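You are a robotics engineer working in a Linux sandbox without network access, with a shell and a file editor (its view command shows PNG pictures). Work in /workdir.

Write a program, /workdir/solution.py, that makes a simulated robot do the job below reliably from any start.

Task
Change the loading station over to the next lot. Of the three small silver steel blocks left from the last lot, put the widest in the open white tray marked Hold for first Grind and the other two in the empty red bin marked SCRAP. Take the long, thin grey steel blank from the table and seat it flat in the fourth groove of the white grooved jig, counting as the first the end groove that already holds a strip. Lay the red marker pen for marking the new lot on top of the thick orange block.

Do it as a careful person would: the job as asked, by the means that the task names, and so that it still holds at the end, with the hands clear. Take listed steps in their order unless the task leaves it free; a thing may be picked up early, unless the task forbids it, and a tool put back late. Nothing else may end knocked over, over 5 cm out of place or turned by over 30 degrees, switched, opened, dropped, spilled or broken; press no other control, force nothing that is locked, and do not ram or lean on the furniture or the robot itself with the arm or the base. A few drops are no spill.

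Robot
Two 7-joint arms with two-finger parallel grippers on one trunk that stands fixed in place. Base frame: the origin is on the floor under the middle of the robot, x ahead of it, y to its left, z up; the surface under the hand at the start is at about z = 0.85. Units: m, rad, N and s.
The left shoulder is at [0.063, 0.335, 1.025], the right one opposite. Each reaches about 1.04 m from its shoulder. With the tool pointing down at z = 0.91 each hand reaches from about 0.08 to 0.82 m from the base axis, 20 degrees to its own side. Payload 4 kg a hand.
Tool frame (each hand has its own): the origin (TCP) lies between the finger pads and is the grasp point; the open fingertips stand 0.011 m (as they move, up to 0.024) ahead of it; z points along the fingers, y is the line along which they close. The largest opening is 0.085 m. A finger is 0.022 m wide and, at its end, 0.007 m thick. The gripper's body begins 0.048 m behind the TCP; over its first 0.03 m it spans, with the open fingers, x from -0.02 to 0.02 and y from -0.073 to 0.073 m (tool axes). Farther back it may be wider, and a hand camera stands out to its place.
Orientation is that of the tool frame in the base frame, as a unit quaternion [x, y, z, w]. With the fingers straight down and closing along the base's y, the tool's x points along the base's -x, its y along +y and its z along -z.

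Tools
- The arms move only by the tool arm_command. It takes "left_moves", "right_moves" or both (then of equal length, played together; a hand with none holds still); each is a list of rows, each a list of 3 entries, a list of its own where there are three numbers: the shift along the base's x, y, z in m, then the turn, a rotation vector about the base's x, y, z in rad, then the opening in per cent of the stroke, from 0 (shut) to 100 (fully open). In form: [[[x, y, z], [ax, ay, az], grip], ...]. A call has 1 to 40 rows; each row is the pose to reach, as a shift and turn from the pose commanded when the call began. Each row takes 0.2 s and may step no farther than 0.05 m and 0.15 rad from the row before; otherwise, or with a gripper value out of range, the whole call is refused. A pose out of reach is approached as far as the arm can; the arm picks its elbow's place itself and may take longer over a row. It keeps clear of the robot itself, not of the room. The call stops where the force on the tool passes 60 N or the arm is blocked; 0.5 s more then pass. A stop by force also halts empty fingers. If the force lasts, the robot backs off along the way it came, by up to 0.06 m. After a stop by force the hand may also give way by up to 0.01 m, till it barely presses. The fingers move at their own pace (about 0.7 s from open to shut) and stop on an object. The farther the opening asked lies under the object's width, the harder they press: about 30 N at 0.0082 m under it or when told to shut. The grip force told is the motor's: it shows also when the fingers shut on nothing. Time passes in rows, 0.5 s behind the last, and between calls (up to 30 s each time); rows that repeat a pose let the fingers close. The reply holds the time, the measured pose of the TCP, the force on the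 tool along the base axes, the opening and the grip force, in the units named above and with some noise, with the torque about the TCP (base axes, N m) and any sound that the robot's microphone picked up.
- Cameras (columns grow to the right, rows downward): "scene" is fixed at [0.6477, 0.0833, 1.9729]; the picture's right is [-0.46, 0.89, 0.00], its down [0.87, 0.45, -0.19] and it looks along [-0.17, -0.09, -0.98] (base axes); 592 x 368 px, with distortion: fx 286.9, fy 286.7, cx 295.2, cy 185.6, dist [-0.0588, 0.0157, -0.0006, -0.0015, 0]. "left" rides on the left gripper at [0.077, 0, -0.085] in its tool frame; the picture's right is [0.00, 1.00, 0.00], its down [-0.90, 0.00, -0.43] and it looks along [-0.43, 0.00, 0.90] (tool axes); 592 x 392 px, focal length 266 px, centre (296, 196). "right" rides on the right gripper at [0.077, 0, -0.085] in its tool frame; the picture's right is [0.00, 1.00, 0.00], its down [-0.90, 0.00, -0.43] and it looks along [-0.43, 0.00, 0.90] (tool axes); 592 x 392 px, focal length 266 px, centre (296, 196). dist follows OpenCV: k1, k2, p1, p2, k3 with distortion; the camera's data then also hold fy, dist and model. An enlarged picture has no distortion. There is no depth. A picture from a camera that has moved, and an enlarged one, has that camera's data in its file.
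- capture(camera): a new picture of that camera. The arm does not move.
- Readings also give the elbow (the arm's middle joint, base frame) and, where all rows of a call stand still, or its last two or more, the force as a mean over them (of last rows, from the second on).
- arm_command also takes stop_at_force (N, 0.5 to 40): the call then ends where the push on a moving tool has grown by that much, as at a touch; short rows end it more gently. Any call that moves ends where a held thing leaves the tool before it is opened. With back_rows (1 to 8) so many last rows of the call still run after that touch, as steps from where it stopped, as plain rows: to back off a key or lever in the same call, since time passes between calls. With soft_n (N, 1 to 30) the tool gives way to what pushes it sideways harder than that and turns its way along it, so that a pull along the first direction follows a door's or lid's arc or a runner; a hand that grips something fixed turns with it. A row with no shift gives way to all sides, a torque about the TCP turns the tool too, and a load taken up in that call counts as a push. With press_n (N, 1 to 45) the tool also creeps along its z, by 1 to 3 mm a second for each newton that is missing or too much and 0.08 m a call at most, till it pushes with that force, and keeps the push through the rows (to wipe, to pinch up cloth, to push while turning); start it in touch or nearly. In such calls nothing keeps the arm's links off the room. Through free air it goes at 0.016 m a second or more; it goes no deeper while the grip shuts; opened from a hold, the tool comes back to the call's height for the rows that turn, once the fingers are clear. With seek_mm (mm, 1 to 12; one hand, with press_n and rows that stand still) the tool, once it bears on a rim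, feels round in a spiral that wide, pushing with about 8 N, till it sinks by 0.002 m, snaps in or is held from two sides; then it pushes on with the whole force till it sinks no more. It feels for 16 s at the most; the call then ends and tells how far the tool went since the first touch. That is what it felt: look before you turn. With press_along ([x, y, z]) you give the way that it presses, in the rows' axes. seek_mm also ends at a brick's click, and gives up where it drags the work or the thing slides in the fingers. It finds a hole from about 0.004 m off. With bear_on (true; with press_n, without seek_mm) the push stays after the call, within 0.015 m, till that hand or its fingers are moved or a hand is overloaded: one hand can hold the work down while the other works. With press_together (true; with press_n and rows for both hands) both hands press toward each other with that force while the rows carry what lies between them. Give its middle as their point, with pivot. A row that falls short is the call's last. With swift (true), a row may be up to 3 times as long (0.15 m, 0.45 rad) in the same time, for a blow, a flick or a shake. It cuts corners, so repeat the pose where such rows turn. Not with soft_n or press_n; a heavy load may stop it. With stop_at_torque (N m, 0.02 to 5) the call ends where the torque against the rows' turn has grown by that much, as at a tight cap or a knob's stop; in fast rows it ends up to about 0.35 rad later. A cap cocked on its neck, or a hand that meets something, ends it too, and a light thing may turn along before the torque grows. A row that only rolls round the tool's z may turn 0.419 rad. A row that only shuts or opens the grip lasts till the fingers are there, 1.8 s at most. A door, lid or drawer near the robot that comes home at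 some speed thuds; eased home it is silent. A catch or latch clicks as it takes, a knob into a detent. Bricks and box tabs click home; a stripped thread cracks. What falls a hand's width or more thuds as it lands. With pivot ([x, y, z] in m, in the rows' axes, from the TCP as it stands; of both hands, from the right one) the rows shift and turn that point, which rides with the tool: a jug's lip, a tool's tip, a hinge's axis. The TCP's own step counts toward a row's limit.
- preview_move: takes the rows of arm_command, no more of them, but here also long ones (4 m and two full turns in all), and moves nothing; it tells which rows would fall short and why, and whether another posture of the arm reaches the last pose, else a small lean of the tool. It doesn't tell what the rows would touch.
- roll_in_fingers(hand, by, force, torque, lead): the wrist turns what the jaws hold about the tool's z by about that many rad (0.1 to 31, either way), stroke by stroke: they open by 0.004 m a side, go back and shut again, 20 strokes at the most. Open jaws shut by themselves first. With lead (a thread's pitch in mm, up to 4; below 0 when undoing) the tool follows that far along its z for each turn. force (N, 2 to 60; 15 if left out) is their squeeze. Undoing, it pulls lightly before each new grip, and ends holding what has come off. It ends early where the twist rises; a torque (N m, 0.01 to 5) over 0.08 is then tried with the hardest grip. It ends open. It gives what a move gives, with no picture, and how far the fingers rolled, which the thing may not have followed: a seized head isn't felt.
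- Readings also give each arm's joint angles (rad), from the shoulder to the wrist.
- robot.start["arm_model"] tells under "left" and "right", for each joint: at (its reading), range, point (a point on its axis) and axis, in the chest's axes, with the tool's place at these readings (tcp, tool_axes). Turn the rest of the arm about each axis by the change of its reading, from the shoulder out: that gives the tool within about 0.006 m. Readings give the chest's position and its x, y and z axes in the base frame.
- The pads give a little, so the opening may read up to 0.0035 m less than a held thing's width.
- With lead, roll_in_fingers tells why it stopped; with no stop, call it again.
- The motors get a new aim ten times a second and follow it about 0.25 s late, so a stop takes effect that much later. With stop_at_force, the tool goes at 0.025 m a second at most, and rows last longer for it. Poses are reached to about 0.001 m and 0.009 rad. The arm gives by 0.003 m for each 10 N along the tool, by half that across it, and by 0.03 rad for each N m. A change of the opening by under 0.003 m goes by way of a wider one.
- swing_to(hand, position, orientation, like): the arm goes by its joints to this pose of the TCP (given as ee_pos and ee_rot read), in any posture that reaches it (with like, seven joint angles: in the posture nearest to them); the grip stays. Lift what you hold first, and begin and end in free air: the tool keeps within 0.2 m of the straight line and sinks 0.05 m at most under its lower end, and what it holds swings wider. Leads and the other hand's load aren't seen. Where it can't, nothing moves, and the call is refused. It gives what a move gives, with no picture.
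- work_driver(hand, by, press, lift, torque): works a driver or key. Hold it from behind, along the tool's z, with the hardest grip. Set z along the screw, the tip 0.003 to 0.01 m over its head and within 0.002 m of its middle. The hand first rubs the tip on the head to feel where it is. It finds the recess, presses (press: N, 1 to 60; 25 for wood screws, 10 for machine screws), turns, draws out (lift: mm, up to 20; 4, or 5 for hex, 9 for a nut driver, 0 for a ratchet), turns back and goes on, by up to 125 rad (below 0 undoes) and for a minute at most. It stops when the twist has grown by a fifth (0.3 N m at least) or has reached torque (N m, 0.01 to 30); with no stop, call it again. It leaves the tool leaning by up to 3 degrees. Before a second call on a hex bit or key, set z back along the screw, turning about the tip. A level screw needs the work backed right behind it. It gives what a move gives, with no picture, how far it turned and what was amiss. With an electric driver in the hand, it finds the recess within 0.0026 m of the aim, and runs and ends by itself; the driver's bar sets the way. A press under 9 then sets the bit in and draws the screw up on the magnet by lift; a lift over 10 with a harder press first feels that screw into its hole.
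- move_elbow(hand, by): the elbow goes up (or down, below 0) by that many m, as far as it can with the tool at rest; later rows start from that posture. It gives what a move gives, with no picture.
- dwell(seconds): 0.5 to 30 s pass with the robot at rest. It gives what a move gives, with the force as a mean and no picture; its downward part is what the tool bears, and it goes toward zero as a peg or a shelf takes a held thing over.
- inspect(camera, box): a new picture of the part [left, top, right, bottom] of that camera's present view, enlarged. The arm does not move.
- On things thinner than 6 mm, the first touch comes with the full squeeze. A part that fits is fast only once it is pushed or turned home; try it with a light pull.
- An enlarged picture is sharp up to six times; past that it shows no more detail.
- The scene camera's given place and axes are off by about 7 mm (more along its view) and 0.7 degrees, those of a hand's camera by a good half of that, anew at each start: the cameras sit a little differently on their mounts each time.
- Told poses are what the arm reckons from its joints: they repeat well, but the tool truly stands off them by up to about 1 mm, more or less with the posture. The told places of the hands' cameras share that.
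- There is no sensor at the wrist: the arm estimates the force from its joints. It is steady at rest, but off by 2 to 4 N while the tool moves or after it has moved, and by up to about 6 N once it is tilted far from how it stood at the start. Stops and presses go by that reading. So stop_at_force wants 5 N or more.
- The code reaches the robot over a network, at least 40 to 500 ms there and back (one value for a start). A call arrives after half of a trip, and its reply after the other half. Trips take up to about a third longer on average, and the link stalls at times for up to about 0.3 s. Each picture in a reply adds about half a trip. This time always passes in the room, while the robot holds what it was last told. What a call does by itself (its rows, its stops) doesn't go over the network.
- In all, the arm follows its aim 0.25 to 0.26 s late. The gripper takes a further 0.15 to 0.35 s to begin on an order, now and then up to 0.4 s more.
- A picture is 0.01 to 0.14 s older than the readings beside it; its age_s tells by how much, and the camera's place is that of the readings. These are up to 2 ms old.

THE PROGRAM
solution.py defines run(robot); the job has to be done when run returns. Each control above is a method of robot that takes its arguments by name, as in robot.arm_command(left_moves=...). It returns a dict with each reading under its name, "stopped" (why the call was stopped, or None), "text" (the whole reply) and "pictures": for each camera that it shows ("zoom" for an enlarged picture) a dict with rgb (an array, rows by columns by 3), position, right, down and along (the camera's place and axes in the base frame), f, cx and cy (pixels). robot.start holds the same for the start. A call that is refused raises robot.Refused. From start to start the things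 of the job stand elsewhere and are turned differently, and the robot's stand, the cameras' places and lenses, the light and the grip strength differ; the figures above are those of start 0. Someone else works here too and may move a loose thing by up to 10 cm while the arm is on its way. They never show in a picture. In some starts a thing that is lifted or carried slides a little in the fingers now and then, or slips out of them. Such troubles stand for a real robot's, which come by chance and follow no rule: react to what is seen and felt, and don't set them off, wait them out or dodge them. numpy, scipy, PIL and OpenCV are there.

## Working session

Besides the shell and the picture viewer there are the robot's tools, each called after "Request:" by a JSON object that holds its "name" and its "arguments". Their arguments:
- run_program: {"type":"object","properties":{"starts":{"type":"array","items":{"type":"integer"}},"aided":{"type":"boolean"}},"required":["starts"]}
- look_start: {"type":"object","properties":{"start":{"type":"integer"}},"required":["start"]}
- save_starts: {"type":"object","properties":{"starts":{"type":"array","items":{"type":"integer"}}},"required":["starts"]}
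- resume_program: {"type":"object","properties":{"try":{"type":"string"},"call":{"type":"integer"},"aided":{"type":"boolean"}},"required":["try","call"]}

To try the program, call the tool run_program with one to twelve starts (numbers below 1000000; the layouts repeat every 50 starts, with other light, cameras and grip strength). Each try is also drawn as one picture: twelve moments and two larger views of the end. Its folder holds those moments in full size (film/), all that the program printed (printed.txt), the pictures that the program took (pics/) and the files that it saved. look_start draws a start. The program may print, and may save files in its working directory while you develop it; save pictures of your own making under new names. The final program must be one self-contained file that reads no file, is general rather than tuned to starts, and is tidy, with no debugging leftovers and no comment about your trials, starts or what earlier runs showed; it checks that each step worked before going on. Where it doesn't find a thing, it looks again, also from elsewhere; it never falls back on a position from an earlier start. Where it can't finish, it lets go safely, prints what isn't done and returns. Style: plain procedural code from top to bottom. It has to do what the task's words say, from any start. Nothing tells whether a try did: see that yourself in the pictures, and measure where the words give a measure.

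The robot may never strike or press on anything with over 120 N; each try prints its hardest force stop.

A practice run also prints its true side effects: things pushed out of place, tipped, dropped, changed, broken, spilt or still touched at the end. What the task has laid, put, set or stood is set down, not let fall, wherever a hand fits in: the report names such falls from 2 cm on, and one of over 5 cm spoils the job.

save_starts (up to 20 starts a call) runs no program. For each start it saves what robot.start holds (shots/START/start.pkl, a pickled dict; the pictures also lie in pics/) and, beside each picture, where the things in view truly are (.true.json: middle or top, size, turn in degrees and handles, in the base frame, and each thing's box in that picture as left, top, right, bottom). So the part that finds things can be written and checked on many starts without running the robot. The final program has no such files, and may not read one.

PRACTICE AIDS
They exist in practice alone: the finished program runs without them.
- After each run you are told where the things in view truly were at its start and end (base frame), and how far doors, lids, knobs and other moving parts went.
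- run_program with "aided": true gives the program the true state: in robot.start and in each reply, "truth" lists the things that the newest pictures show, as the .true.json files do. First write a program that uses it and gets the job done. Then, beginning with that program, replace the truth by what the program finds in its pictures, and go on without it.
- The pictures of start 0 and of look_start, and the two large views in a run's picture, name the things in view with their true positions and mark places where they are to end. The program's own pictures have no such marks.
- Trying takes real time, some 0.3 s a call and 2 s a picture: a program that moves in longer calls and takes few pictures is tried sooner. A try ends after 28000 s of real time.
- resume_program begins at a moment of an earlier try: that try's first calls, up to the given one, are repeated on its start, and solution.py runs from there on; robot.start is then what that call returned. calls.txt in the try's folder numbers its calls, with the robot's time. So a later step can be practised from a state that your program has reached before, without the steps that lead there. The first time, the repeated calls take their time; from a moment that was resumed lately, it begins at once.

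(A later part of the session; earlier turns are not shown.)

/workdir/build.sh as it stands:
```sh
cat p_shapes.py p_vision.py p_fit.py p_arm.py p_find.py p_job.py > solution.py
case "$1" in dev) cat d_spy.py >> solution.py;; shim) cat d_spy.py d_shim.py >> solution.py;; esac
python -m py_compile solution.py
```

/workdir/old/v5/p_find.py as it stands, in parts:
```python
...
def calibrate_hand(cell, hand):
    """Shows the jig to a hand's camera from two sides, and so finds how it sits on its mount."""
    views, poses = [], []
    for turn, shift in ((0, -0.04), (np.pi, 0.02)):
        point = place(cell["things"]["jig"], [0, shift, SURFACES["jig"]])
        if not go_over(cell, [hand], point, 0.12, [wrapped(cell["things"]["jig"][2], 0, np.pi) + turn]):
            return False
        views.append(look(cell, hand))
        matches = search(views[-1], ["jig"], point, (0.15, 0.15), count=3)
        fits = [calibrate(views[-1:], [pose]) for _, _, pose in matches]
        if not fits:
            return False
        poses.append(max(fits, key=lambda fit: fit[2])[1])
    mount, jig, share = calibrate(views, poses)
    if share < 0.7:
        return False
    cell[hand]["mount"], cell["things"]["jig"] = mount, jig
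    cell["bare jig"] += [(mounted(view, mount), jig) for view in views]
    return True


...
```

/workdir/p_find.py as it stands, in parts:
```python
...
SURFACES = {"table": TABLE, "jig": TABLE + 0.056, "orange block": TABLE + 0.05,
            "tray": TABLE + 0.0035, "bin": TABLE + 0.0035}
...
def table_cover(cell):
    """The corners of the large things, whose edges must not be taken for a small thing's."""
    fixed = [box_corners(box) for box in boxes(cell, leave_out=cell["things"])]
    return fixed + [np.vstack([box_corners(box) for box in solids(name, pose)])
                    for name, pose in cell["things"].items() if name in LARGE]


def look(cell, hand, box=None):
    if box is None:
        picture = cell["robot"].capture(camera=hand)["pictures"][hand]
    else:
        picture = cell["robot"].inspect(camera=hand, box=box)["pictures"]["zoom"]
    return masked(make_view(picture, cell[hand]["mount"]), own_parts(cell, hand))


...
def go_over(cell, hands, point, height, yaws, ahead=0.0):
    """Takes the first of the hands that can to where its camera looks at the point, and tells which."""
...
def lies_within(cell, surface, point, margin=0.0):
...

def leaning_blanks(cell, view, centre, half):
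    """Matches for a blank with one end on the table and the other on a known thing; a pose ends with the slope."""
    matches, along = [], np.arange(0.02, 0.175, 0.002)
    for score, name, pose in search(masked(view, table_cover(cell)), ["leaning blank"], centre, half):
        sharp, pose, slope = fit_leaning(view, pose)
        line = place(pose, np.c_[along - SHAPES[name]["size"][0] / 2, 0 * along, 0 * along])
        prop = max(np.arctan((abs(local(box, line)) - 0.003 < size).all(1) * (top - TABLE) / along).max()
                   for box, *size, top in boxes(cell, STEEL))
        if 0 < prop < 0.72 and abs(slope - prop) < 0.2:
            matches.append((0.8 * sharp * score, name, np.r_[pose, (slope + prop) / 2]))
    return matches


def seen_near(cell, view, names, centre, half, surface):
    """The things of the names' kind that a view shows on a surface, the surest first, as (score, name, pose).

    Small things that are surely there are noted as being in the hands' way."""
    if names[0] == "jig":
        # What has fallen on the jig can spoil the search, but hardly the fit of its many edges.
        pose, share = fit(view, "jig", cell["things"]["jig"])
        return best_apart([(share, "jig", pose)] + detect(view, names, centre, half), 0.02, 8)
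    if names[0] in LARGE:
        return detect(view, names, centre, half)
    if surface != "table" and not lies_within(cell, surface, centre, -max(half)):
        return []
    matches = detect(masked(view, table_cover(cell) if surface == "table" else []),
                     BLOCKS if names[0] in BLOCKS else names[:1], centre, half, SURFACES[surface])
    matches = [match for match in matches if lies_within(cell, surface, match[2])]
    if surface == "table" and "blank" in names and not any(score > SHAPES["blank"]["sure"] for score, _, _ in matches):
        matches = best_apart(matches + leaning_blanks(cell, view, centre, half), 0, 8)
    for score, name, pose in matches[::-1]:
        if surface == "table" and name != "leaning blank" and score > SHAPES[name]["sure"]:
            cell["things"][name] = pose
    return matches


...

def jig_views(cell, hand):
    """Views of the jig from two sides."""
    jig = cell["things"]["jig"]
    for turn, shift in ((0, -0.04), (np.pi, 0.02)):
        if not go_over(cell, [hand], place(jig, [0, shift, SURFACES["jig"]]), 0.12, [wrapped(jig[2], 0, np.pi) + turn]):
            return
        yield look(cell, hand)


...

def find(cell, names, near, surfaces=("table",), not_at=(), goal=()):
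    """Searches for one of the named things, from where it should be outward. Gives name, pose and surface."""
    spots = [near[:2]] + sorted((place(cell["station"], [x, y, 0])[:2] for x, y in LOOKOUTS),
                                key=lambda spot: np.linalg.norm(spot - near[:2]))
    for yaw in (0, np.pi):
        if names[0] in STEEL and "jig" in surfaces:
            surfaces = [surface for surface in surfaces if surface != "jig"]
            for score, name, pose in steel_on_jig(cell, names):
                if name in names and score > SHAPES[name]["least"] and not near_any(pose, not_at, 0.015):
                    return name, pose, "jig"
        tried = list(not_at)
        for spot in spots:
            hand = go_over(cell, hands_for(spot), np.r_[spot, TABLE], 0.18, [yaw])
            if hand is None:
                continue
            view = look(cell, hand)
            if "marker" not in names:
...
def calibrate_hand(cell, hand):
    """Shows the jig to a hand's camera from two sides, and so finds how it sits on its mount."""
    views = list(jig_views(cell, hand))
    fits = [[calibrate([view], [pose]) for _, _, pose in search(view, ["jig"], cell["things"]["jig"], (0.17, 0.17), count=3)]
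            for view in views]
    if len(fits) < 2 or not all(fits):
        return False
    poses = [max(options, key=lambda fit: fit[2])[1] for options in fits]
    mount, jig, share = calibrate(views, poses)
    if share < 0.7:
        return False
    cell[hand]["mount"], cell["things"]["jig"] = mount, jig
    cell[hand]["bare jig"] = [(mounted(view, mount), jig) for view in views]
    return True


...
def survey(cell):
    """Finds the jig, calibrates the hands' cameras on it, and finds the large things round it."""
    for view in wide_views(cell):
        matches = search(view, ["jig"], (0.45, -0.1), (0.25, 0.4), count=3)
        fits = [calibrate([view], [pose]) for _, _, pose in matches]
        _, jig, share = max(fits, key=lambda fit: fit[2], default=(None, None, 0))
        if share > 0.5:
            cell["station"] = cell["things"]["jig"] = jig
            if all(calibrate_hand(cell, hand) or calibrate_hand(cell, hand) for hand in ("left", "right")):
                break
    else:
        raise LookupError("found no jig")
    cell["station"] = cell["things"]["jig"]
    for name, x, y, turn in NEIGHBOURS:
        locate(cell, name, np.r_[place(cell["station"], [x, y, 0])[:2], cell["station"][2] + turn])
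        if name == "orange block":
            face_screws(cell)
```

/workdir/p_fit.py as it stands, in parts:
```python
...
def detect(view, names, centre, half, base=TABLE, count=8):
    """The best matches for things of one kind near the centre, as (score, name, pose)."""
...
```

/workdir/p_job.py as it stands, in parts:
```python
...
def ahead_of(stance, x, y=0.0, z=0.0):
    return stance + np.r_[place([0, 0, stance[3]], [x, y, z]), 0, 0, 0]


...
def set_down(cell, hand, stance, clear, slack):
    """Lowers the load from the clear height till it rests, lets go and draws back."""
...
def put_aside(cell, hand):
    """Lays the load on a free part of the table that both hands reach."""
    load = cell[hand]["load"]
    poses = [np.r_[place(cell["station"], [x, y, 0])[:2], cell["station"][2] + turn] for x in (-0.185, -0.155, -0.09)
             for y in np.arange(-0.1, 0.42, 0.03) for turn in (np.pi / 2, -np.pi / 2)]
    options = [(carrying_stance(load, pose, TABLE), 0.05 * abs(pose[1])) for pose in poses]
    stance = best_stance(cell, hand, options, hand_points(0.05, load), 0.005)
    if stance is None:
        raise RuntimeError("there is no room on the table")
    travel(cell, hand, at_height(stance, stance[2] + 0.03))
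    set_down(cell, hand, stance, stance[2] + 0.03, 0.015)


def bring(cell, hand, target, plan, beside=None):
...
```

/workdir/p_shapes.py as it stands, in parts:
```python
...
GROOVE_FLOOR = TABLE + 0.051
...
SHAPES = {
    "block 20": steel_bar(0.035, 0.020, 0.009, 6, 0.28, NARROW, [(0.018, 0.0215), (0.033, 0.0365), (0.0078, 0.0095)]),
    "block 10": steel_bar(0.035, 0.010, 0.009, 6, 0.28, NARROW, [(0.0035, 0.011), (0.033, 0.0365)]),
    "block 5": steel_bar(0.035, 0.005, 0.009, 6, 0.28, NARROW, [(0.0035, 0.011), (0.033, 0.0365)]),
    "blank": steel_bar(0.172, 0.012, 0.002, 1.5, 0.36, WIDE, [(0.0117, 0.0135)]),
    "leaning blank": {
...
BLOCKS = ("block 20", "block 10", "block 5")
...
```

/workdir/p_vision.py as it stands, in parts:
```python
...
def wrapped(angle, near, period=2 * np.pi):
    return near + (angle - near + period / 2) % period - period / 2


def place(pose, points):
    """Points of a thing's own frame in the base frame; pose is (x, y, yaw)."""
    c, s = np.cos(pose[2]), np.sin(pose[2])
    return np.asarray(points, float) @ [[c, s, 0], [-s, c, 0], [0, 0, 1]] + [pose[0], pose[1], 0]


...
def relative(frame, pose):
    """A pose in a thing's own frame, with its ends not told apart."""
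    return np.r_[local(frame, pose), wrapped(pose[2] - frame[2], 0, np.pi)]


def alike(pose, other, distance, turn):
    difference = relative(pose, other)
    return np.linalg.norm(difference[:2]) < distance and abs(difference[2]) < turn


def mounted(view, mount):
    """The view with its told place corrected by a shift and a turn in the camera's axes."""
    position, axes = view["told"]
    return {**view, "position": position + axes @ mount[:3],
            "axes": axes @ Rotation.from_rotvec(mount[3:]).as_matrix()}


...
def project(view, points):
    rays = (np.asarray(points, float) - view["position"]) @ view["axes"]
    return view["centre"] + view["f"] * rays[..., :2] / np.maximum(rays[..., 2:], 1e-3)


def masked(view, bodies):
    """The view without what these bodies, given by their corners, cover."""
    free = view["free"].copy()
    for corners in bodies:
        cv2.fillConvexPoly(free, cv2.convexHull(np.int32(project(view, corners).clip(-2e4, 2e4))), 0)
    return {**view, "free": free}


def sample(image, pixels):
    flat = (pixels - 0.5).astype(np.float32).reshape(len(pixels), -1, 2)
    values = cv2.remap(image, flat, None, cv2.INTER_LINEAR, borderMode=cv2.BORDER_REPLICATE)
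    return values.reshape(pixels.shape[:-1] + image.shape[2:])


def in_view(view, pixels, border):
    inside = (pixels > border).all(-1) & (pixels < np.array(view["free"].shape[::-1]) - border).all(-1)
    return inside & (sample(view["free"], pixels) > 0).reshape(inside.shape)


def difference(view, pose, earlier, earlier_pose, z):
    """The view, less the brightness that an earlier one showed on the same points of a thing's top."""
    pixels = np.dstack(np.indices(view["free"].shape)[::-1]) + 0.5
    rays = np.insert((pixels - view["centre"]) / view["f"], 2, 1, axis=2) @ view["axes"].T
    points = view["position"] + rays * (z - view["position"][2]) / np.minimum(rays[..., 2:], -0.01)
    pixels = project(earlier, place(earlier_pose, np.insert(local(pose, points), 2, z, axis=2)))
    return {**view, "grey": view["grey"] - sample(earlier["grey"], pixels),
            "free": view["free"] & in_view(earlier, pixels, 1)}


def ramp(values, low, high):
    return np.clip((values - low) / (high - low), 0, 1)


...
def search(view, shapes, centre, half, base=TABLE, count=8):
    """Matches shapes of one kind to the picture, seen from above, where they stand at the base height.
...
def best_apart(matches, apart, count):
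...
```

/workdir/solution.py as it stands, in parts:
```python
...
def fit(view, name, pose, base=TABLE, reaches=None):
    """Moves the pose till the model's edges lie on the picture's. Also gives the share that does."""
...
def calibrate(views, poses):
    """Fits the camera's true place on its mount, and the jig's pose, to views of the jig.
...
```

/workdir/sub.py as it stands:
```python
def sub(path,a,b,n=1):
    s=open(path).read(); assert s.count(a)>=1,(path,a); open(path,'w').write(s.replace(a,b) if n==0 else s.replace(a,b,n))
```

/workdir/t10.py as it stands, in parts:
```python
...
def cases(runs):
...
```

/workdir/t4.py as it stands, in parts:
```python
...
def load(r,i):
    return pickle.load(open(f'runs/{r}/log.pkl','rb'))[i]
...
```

View /workdir/pics/a.png

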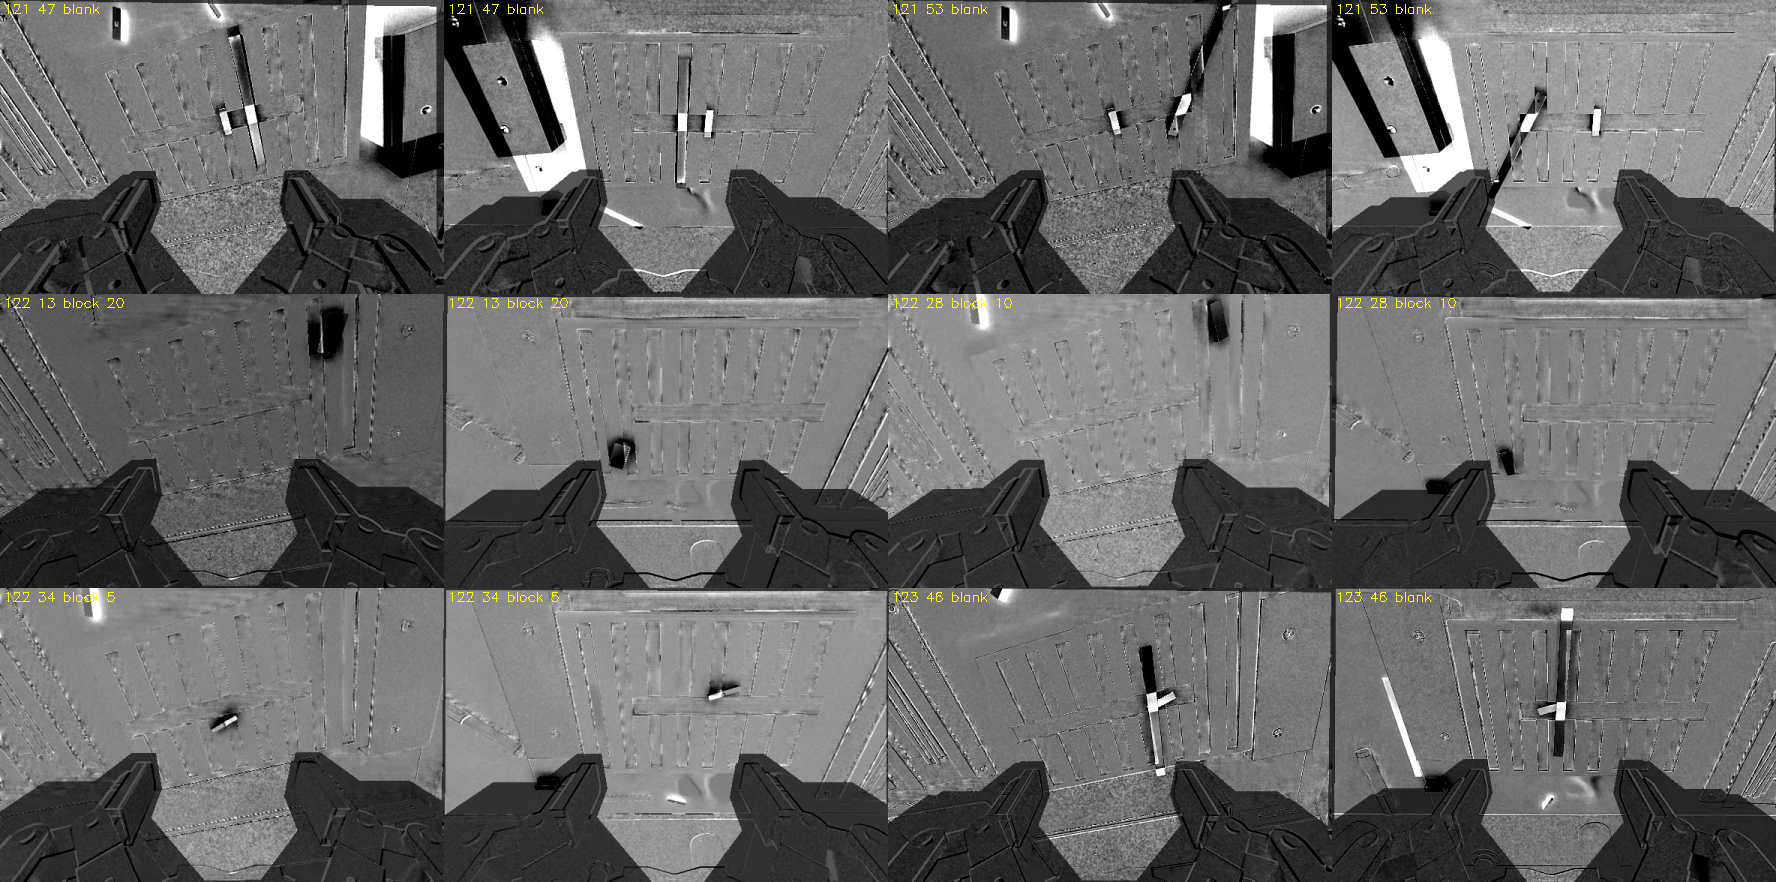

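```bash
cd /workdir && python - <<'E'
from sub import sub
sub('p_vision.py','''    return {**view, "grey": view["grey"] - sample(earlier["grey"], pixels),
            "free": view["free"] & in_view(earlier, pixels, 1)}
''','''    before = sample(earlier["grey"], pixels)
    change = view["grey"] - before - np.median(view["grey"] - before)
    slack = SL[0] + SL[1] * cv2.morphologyEx(before, cv2.MORPH_GRADIENT, np.ones((3, 3)))
    return {**view, "grey": change - np.clip(change, -slack, slack), "free": view["free"] & in_view(earlier, pixels, 1)}
''')
E
./build.sh; cat > t11.py <<'E'
from t10 import *
from multiprocessing import Pool
def gate(c,name,pose,base):
    l,w,h=SHAPES[name]['size']
    P=place(pose,[(x*l,y*w,base+h) for x in np.linspace(-.45,.45,20) for y in (-.3,0,.3)])
    return np.abs(sample(c['grey'],project(c,P))).mean()
def one(c):
    r,i,name,t,jig,ch=c; m=[]
    for v in ch:
        for base in (SURFACES['jig'],GROOVE_FLOOR):
            m+=[(s,n,p,gate(v,n,p,base)) for s,n,p in detect(v,BLOCKS if name in BLOCKS else [name],jig,(0.11,0.18),base)]
    m=[x for x in m if lies_within({'things':{'jig':jig}},'jig',x[2])]
    good=[x for x in m if alike(t[:3],x[2],0.006,0.25)]; bad=[x for x in m if np.linalg.norm(t[:2]-x[2][:2])>0.006 or not alike(t[:3],x[2],1,0.25)]
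    f=lambda x:'%.2f %s g%.3f %s'%(x[0],x[1][-2:],x[3],(relative(t[:3],x[2])*[1000,1000,57.3]).round(0))
    return f'{r} {i} {name} z{t[3]:.3f} good '+' '.join(f(x) for x in sorted(good,key=lambda x:-x[0])[:1])+'  BAD '+' '.join(f(x) for x in sorted(bad,key=lambda x:-x[0])[:2])
if __name__=='__main__':
    S.SL=eval(sys.argv[1]) if 0 else None
E
sed -i 's/^if __name__.*//; s/^    S.SL.*//' t11.py; cat >> t11.py <<'E'
if __name__=='__main__':
    import solution; solution.SL=eval(sys.argv[1])
    C=[c for c in cases(sorted(glob.glob('runs/'+sys.argv[2]+'*'))) if c[3][3]>0.89]
    with Pool(4) as p: print('\n'.join(p.map(one,C)))
E
nproc; time python t11.py "(0.02,0.3)" 038
```

```text
2
121 14 block 20 z0.906 good 0.67 20 g0.151 [ 0.  2. -1.]  BAD 0.57  5 g0.354 [ 0. 12.  0.] 0.56  5 g0.353 [-0. 14.  0.]
121 17 block 20 z0.906 good 0.78 20 g0.232 [-0.  0.  1.]  BAD 0.53  5 g0.019 [153.  68. -38.] 0.52  5 g0.017 [156.  68. -38.]
121 23 block 10 z0.898 good 0.62 10 g0.432 [-1.  2.  3.]  BAD 0.47  5 g0.029 [115.  -5. -63.] 0.42  5 g0.048 [ 38.  48. -62.]
121 26 block 10 z0.906 good 0.65 10 g0.175 [-3. -2.  1.]  BAD 0.59  5 g0.453 [-1. -6. -2.] 0.59  5 g0.015 [25. 63. 52.]
121 29 block 10 z0.906 good 0.65 10 g0.067 [-1. -2.  1.]  BAD 0.40 20 g0.001 [-25. -58.  76.] 0.37 10 g0.010 [-38. -38.  76.]
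121 35 block 5 z0.906 good 0.81 10 g0.324 [ 3. -2.  0.]  BAD 0.49  5 g0.019 [ 82. -60. -29.] 0.43  5 g0.020 [-15. -86. -18.]
121 38 block 5 z0.906 good 0.70 10 g0.189 [2. 2. 0.]  BAD 0.53  5 g0.022 [ 50. -23.  65.] 0.45  5 g0.014 [56. -5. 59.]
121 41 block 5 z0.906 good 0.80 10 g0.268 [-1.  1.  0.]  BAD 0.51  5 g0.017 [-10. 108. -66.] 0.45  5 g0.030 [ 48.  13. -51.]
121 47 blank z0.901 good 0.60 nk g0.082 [ 2.  1. -0.]  BAD 0.55 nk g0.001 [-14. -70.  -1.] 0.50 nk g0.002 [-10. -71.  -1.]
121 50 blank z0.906 good 0.68 nk g0.151 [1. 1. 0.]  BAD 0.53 nk g0.002 [ 84. -73.  33.] 0.46 nk g0.001 [ 90. -71.  33.]
121 53 blank z0.906 good 0.52 nk g0.282 [-1. -1.  0.]  BAD 0.44 nk g0.078 [ 86. -76.  29.] 0.42 nk g0.039 [ 83. -78.  27.]
121 56 blank z0.906 good 0.75 nk g0.225 [-1. -1. -0.]  BAD 0.49 nk g0.001 [58. 83.  4.] 0.47 nk g0.000 [58. 86.  4.]
121 59 blank z0.906 good 0.67 nk g0.255 [-0. -1.  0.]  BAD 0.54 nk g0.268 [-6. -5.  0.] 0.51 nk g0.039 [-24.  65. -78.]
121 62 blank z0.906 good 0.74 nk g0.186 [ 1. -0.  0.]  BAD 0.53 nk g0.002 [-52. -67. -16.] 0.51 nk g0.003 [-44. -31. -16.]
122 13 block 20 z0.906 good   BAD 0.54 20 g0.285 [-2.  5. 19.] 0.53 20 g0.286 [ 1.  4. 19.]
122 16 block 20 z0.906 good 0.62 20 g0.071 [ 0. -0.  1.]  BAD 0.40  5 g0.307 [ -5. -12.  -2.] 0.36  5 g0.025 [-63. -66. -16.]
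122 22 block 10 z0.898 good 0.69 10 g0.254 [2. 0. 3.]  BAD 0.48  5 g0.023 [ 46. -78.  -5.] 0.42  5 g0.010 [94. -9. 74.]
122 25 block 10 z0.906 good 0.68 10 g0.165 [-1.  0. -0.]  BAD 0.41  5 g0.012 [-96. -85.  78.] 0.38  5 g0.020 [-93. -75.  77.]
122 28 block 10 z0.906 good 0.64 10 g0.364 [ 1. -0.  2.]  BAD 0.54  5 g0.301 [-1. -8. -3.] 0.53  5 g0.305 [-1. -6. -3.]
122 34 block 5 z0.906 good 0.40  5 g0.136 [0. 0. 0.]  BAD 0.47  5 g0.016 [-53.  72.  67.] 0.34  5 g0.034 [108.  48. -19.]
122 37 block 5 z0.906 good 0.70  5 g0.394 [-0. -0.  1.]  BAD 0.51  5 g0.017 [128. -47.  13.] 0.47  5 g0.016 [ 7. 96. -2.]
122 40 block 5 z0.906 good 0.56 10 g0.118 [1. 1. 0.]  BAD 0.24 10 g0.080 [-17.  -0.  -2.] 0.20 10 g0.064 [17.  1.  5.]
122 48 blank z0.906 good 0.77 nk g0.221 [1. 1. 0.]  BAD 0.50 nk g0.079 [104.   6. -62.] 0.43 nk g0.089 [102.   7. -63.]
122 51 blank z0.901 good 0.69 nk g0.161 [1. 0. 0.]  BAD 0.52 nk g0.012 [ -3. -71.   0.] 0.50 nk g0.012 [ -4. -69.   0.]
122 54 blank z0.901 good 0.51 nk g0.153 [-1.  1. -0.]  BAD 0.41 nk g0.076 [-89. -36.   3.] 0.37 nk g0.050 [ 33. -33.  -0.]
122 57 blank z0.901 good 0.66 nk g0.073 [-1. -0.  0.]  BAD 0.35 nk g0.076 [95. 72.  1.] 0.35 nk g0.044 [-26.  72.  -1.]
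123 13 block 20 z0.906 good 0.68 20 g0.207 [ 1.  1. -2.]  BAD 0.54  5 g0.028 [-67.  97. -67.] 0.54  5 g0.028 [-64.  96. -67.]
123 16 block 20 z0.906 good 0.79 20 g0.278 [ 1. -0.  1.]  BAD 0.52  5 g0.059 [-67. -66. -82.] 0.52  5 g0.050 [-68. -64. -82.]
123 22 block 10 z0.906 good 0.69 10 g0.153 [0. 1. 0.]  BAD 0.53 10 g0.013 [55. 28. 57.] 0.46 10 g0.001 [-69.  35.  43.]
123 25 block 10 z0.906 good 0.56 10 g0.403 [ 3. -5. -3.]  BAD 0.59 20 g0.000 [ 34. 120.  80.] 0.49  5 g0.375 [7. 6. 2.]
123 28 block 10 z0.906 good 0.73 10 g0.263 [ 0. -0.  0.]  BAD 0.53  5 g0.011 [-60. -66.  24.] 0.38 10 g0.001 [-109.  113.   31.]
123 34 block 5 z0.898 good 0.62 10 g0.197 [0. 2. 1.]  BAD 0.43 10 g0.001 [-35.  50.  67.] 0.40  5 g0.063 [-15. -29.  74.]
123 43 blank z0.901 good 0.75 nk g0.091 [ 2. -0. -0.]  BAD 0.45 nk g0.006 [  -0. -109.    0.] 0.40 nk g0.004 [   2. -109.    0.]
123 46 blank z0.906 good 0.73 nk g0.221 [0. 0. 1.]  BAD 0.66 nk g0.004 [ 28. -95.   3.] 0.65 nk g0.003 [ 25. -93.   3.]
123 49 blank z0.901 good 0.68 nk g0.131 [-1. -1.  0.]  BAD 0.52 nk g0.002 [ -8. 108.   0.] 0.52 nk g0.002 [ -6. 106.   0.]
123 52 blank z0.906 good 0.70 nk g0.109 [ 1. -1.  1.]  BAD 0.55 nk g0.001 [-133.  132.   70.] 0.53 nk g0.001 [-136.  129.   70.]
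123 55 blank z0.906 good 0.76 nk g0.226 [-2.  1.  0.]  BAD 0.65 nk g0.039 [ 32.  -8. -49.] 0.61 nk g0.034 [ 32. -12. -49.]
123 58 blank z0.901 good 0.75 nk g0.158 [ 1.  1. -0.]  BAD 0.66 nk g0.002 [ -2. -35.  -1.] 0.61 nk g0.005 [  3. -37.  -1.]
real	2m38.679s
user	4m52.403s
sys	0m3.004s
```

```bash
cd /workdir && python - <<'E'
from sub import sub
sub('p_vision.py','SL[0] + SL[1] *','0.02 + 0.3 *')
s=open('p_find.py').read()
a=s.index('def jig_views'); b=s.index('def find(cell')
s=s[:a]+'''def jig_views(cell):
    """Three views that between them show the jig's top and what may stick out over it, each with the jig's pose."""
    jig, views = cell["things"]["jig"], []
    for x, y, turn in ((0, 0.02, np.pi), (0, -0.04, 0), (-0.07, 0.04, 0)):
        if not go_over(cell, ["right"], place(jig, [x, y, SURFACES["jig"]]), 0.13, [jig[2] + turn]):
            break
        view = look(cell, "right")
        views.append((view, fit(view, "jig", jig)[0]))
    return views


def steel_on_jig(cell, names):
    """Matches for steel things on the jig, where it looks different from how it did before the job began."""
    matches = []
    for now, bare in zip(jig_views(cell), cell["bare jig"]):
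        change = difference(*now, *bare, SURFACES["jig"])
        for base in (SURFACES["jig"], GROOVE_FLOOR):
            for score, name, pose in detect(change, kind_of(names), now[1], (0.11, 0.18), base):
                top = [(x, y, 1) for x in np.linspace(-0.45, 0.45, 20) for y in (-0.3, 0, 0.3)]
                pixels = project(change, place(pose, np.multiply(top, SHAPES[name]["size"]) + [0, 0, base]))
                matches.append((score * ramp(abs(sample(change["grey"], pixels)).mean(), 0.02, 0.08), name, pose))
    return best_apart([match for match in matches if match[1] in names and lies_within(cell, "jig", match[2])], 0.012, 8)


'''+s[b:]
s=s.replace("if name in names and score > SHAPES[name]","if score > SHAPES[name]")
s=s.replace('''    matches = detect(masked(view, table_cover(cell) if surface == "table" else []),
                     BLOCKS if names[0] in BLOCKS else names[:1], centre, half, SURFACES[surface])
''','''    cover = table_cover(cell) if surface == "table" else []
    matches = detect(masked(view, cover), kind_of(names), centre, half, SURFACES[surface])
''')
s=s.replace('''def leaning_blanks(''','''def kind_of(names):
    """The shapes that a picture is matched to: a block is told from the others by fitting all three."""
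    return BLOCKS if names[0] in BLOCKS else names[:1]


def leaning_blanks(''')
a=s.index('    views = list(jig_views(cell, hand))'); b=s.index('    mount, jig, share = calibrate(views, poses)')
s=s[:a]+'''    views, poses = [], []
    for turn, shift in ((0, -0.04), (np.pi, 0.02)):
        point = place(cell["things"]["jig"], [0, shift, SURFACES["jig"]])
        if not go_over(cell, [hand], point, 0.12, [wrapped(cell["things"]["jig"][2], 0, np.pi) + turn]):
            return False
        views.append(look(cell, hand))
        matches = search(views[-1], ["jig"], point, (0.15, 0.15), count=3)
        fits = [calibrate(views[-1:], [pose]) for _, _, pose in matches]
        if not fits:
            return False
        poses.append(max(fits, key=lambda fit: fit[2])[1])
'''+s[b:]
s=s.replace('''    cell[hand]["bare jig"] = [(mounted(view, mount), jig) for view in views]
''','')
s=s.replace('''    cell["station"] = cell["things"]["jig"]
    for name''','''    cell["station"], cell["bare jig"] = cell["things"]["jig"], jig_views(cell)
    for name''')
open('p_find.py','w').write(s)
sub('p_job.py','''    set_down(cell, hand, stance, stance[2] + 0.03, 0.015)
''','''    set_down(cell, hand, stance, stance[2] + 0.03, 0.015)
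    cell["things"][load["name"].removeprefix("leaning ")] = np.r_[ahead_of(stance, load["pose"][0])[[0, 1, 3]]]
''')
E
python --version; grep -n "things\"\]\[load" p_job.py; ./build.sh dev; cat d_drop.py >> solution.py; echo "DROPS.update({'block 20':1,'block 10':1,'block 5':1,'blank':2,'marker':2})" >> solution.py; python -c "import solution"
```

```text
Python 3.13.15
207:    cell["things"][load["name"].removeprefix("leaning ")] = np.r_[ahead_of(stance, load["pose"][0])[[0, 1, 3]]]
```

```bash
cd /workdir; ls; wc -l p_*.py d_*.py; cat build.sh; cat rep.sh
```

```text
__pycache__
build.sh
cal.py
cand_blank.pkl
cand_block.pkl
cand_marker.pkl
crop.py
d_drop.py
d_jig.py
d_mis.py
d_shim.py
d_spy.py
ev.py
ev2.py
ev3.py
ev4.py
ev5.py
ev6.py
ex.py
g2.py
g3.py
grid.py
jigcases.pkl
lib0.py
mont.py
old
ov.py
p_arm.py
p_find.py
p_fit.py
p_job.py
p_shapes.py
p_vision.py
pics
rep.sh
runs
say.txt
shots
show.py
shows.py
solution.py
start0
sub.py
t1.py
t10.py
t11.py
t2.py
t3.py
t4.py
t5.py
t6.py
t7.py
t9.py
t_b.py
t_mech.py
tab.py
util.py
vis0.py
  251 p_arm.py
  292 p_find.py
  187 p_fit.py
  422 p_job.py
  107 p_shapes.py
  179 p_vision.py
   24 d_drop.py
   50 d_jig.py
   12 d_mis.py
   26 d_shim.py
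   78 d_spy.py
 1628 total
cat p_shapes.py p_vision.py p_fit.py p_arm.py p_find.py p_job.py > solution.py
case "$1" in dev) cat d_spy.py >> solution.py;; shim) cat d_spy.py d_shim.py >> solution.py;; esac
python -m py_compile solution.py
for d in runs/$1*; do echo "== $d $(grep -c '^#' $d/say.txt) calls"; grep "TROUBLE\|TAKE\|INJECT\|HELD\|CAL.*False\|put_aside\b.*None${2:+\|MOVED}" $d/say.txt | grep -v still_there | sed 's/ F \[.*//; s/  */ /g' | cut -c1-150; done
```

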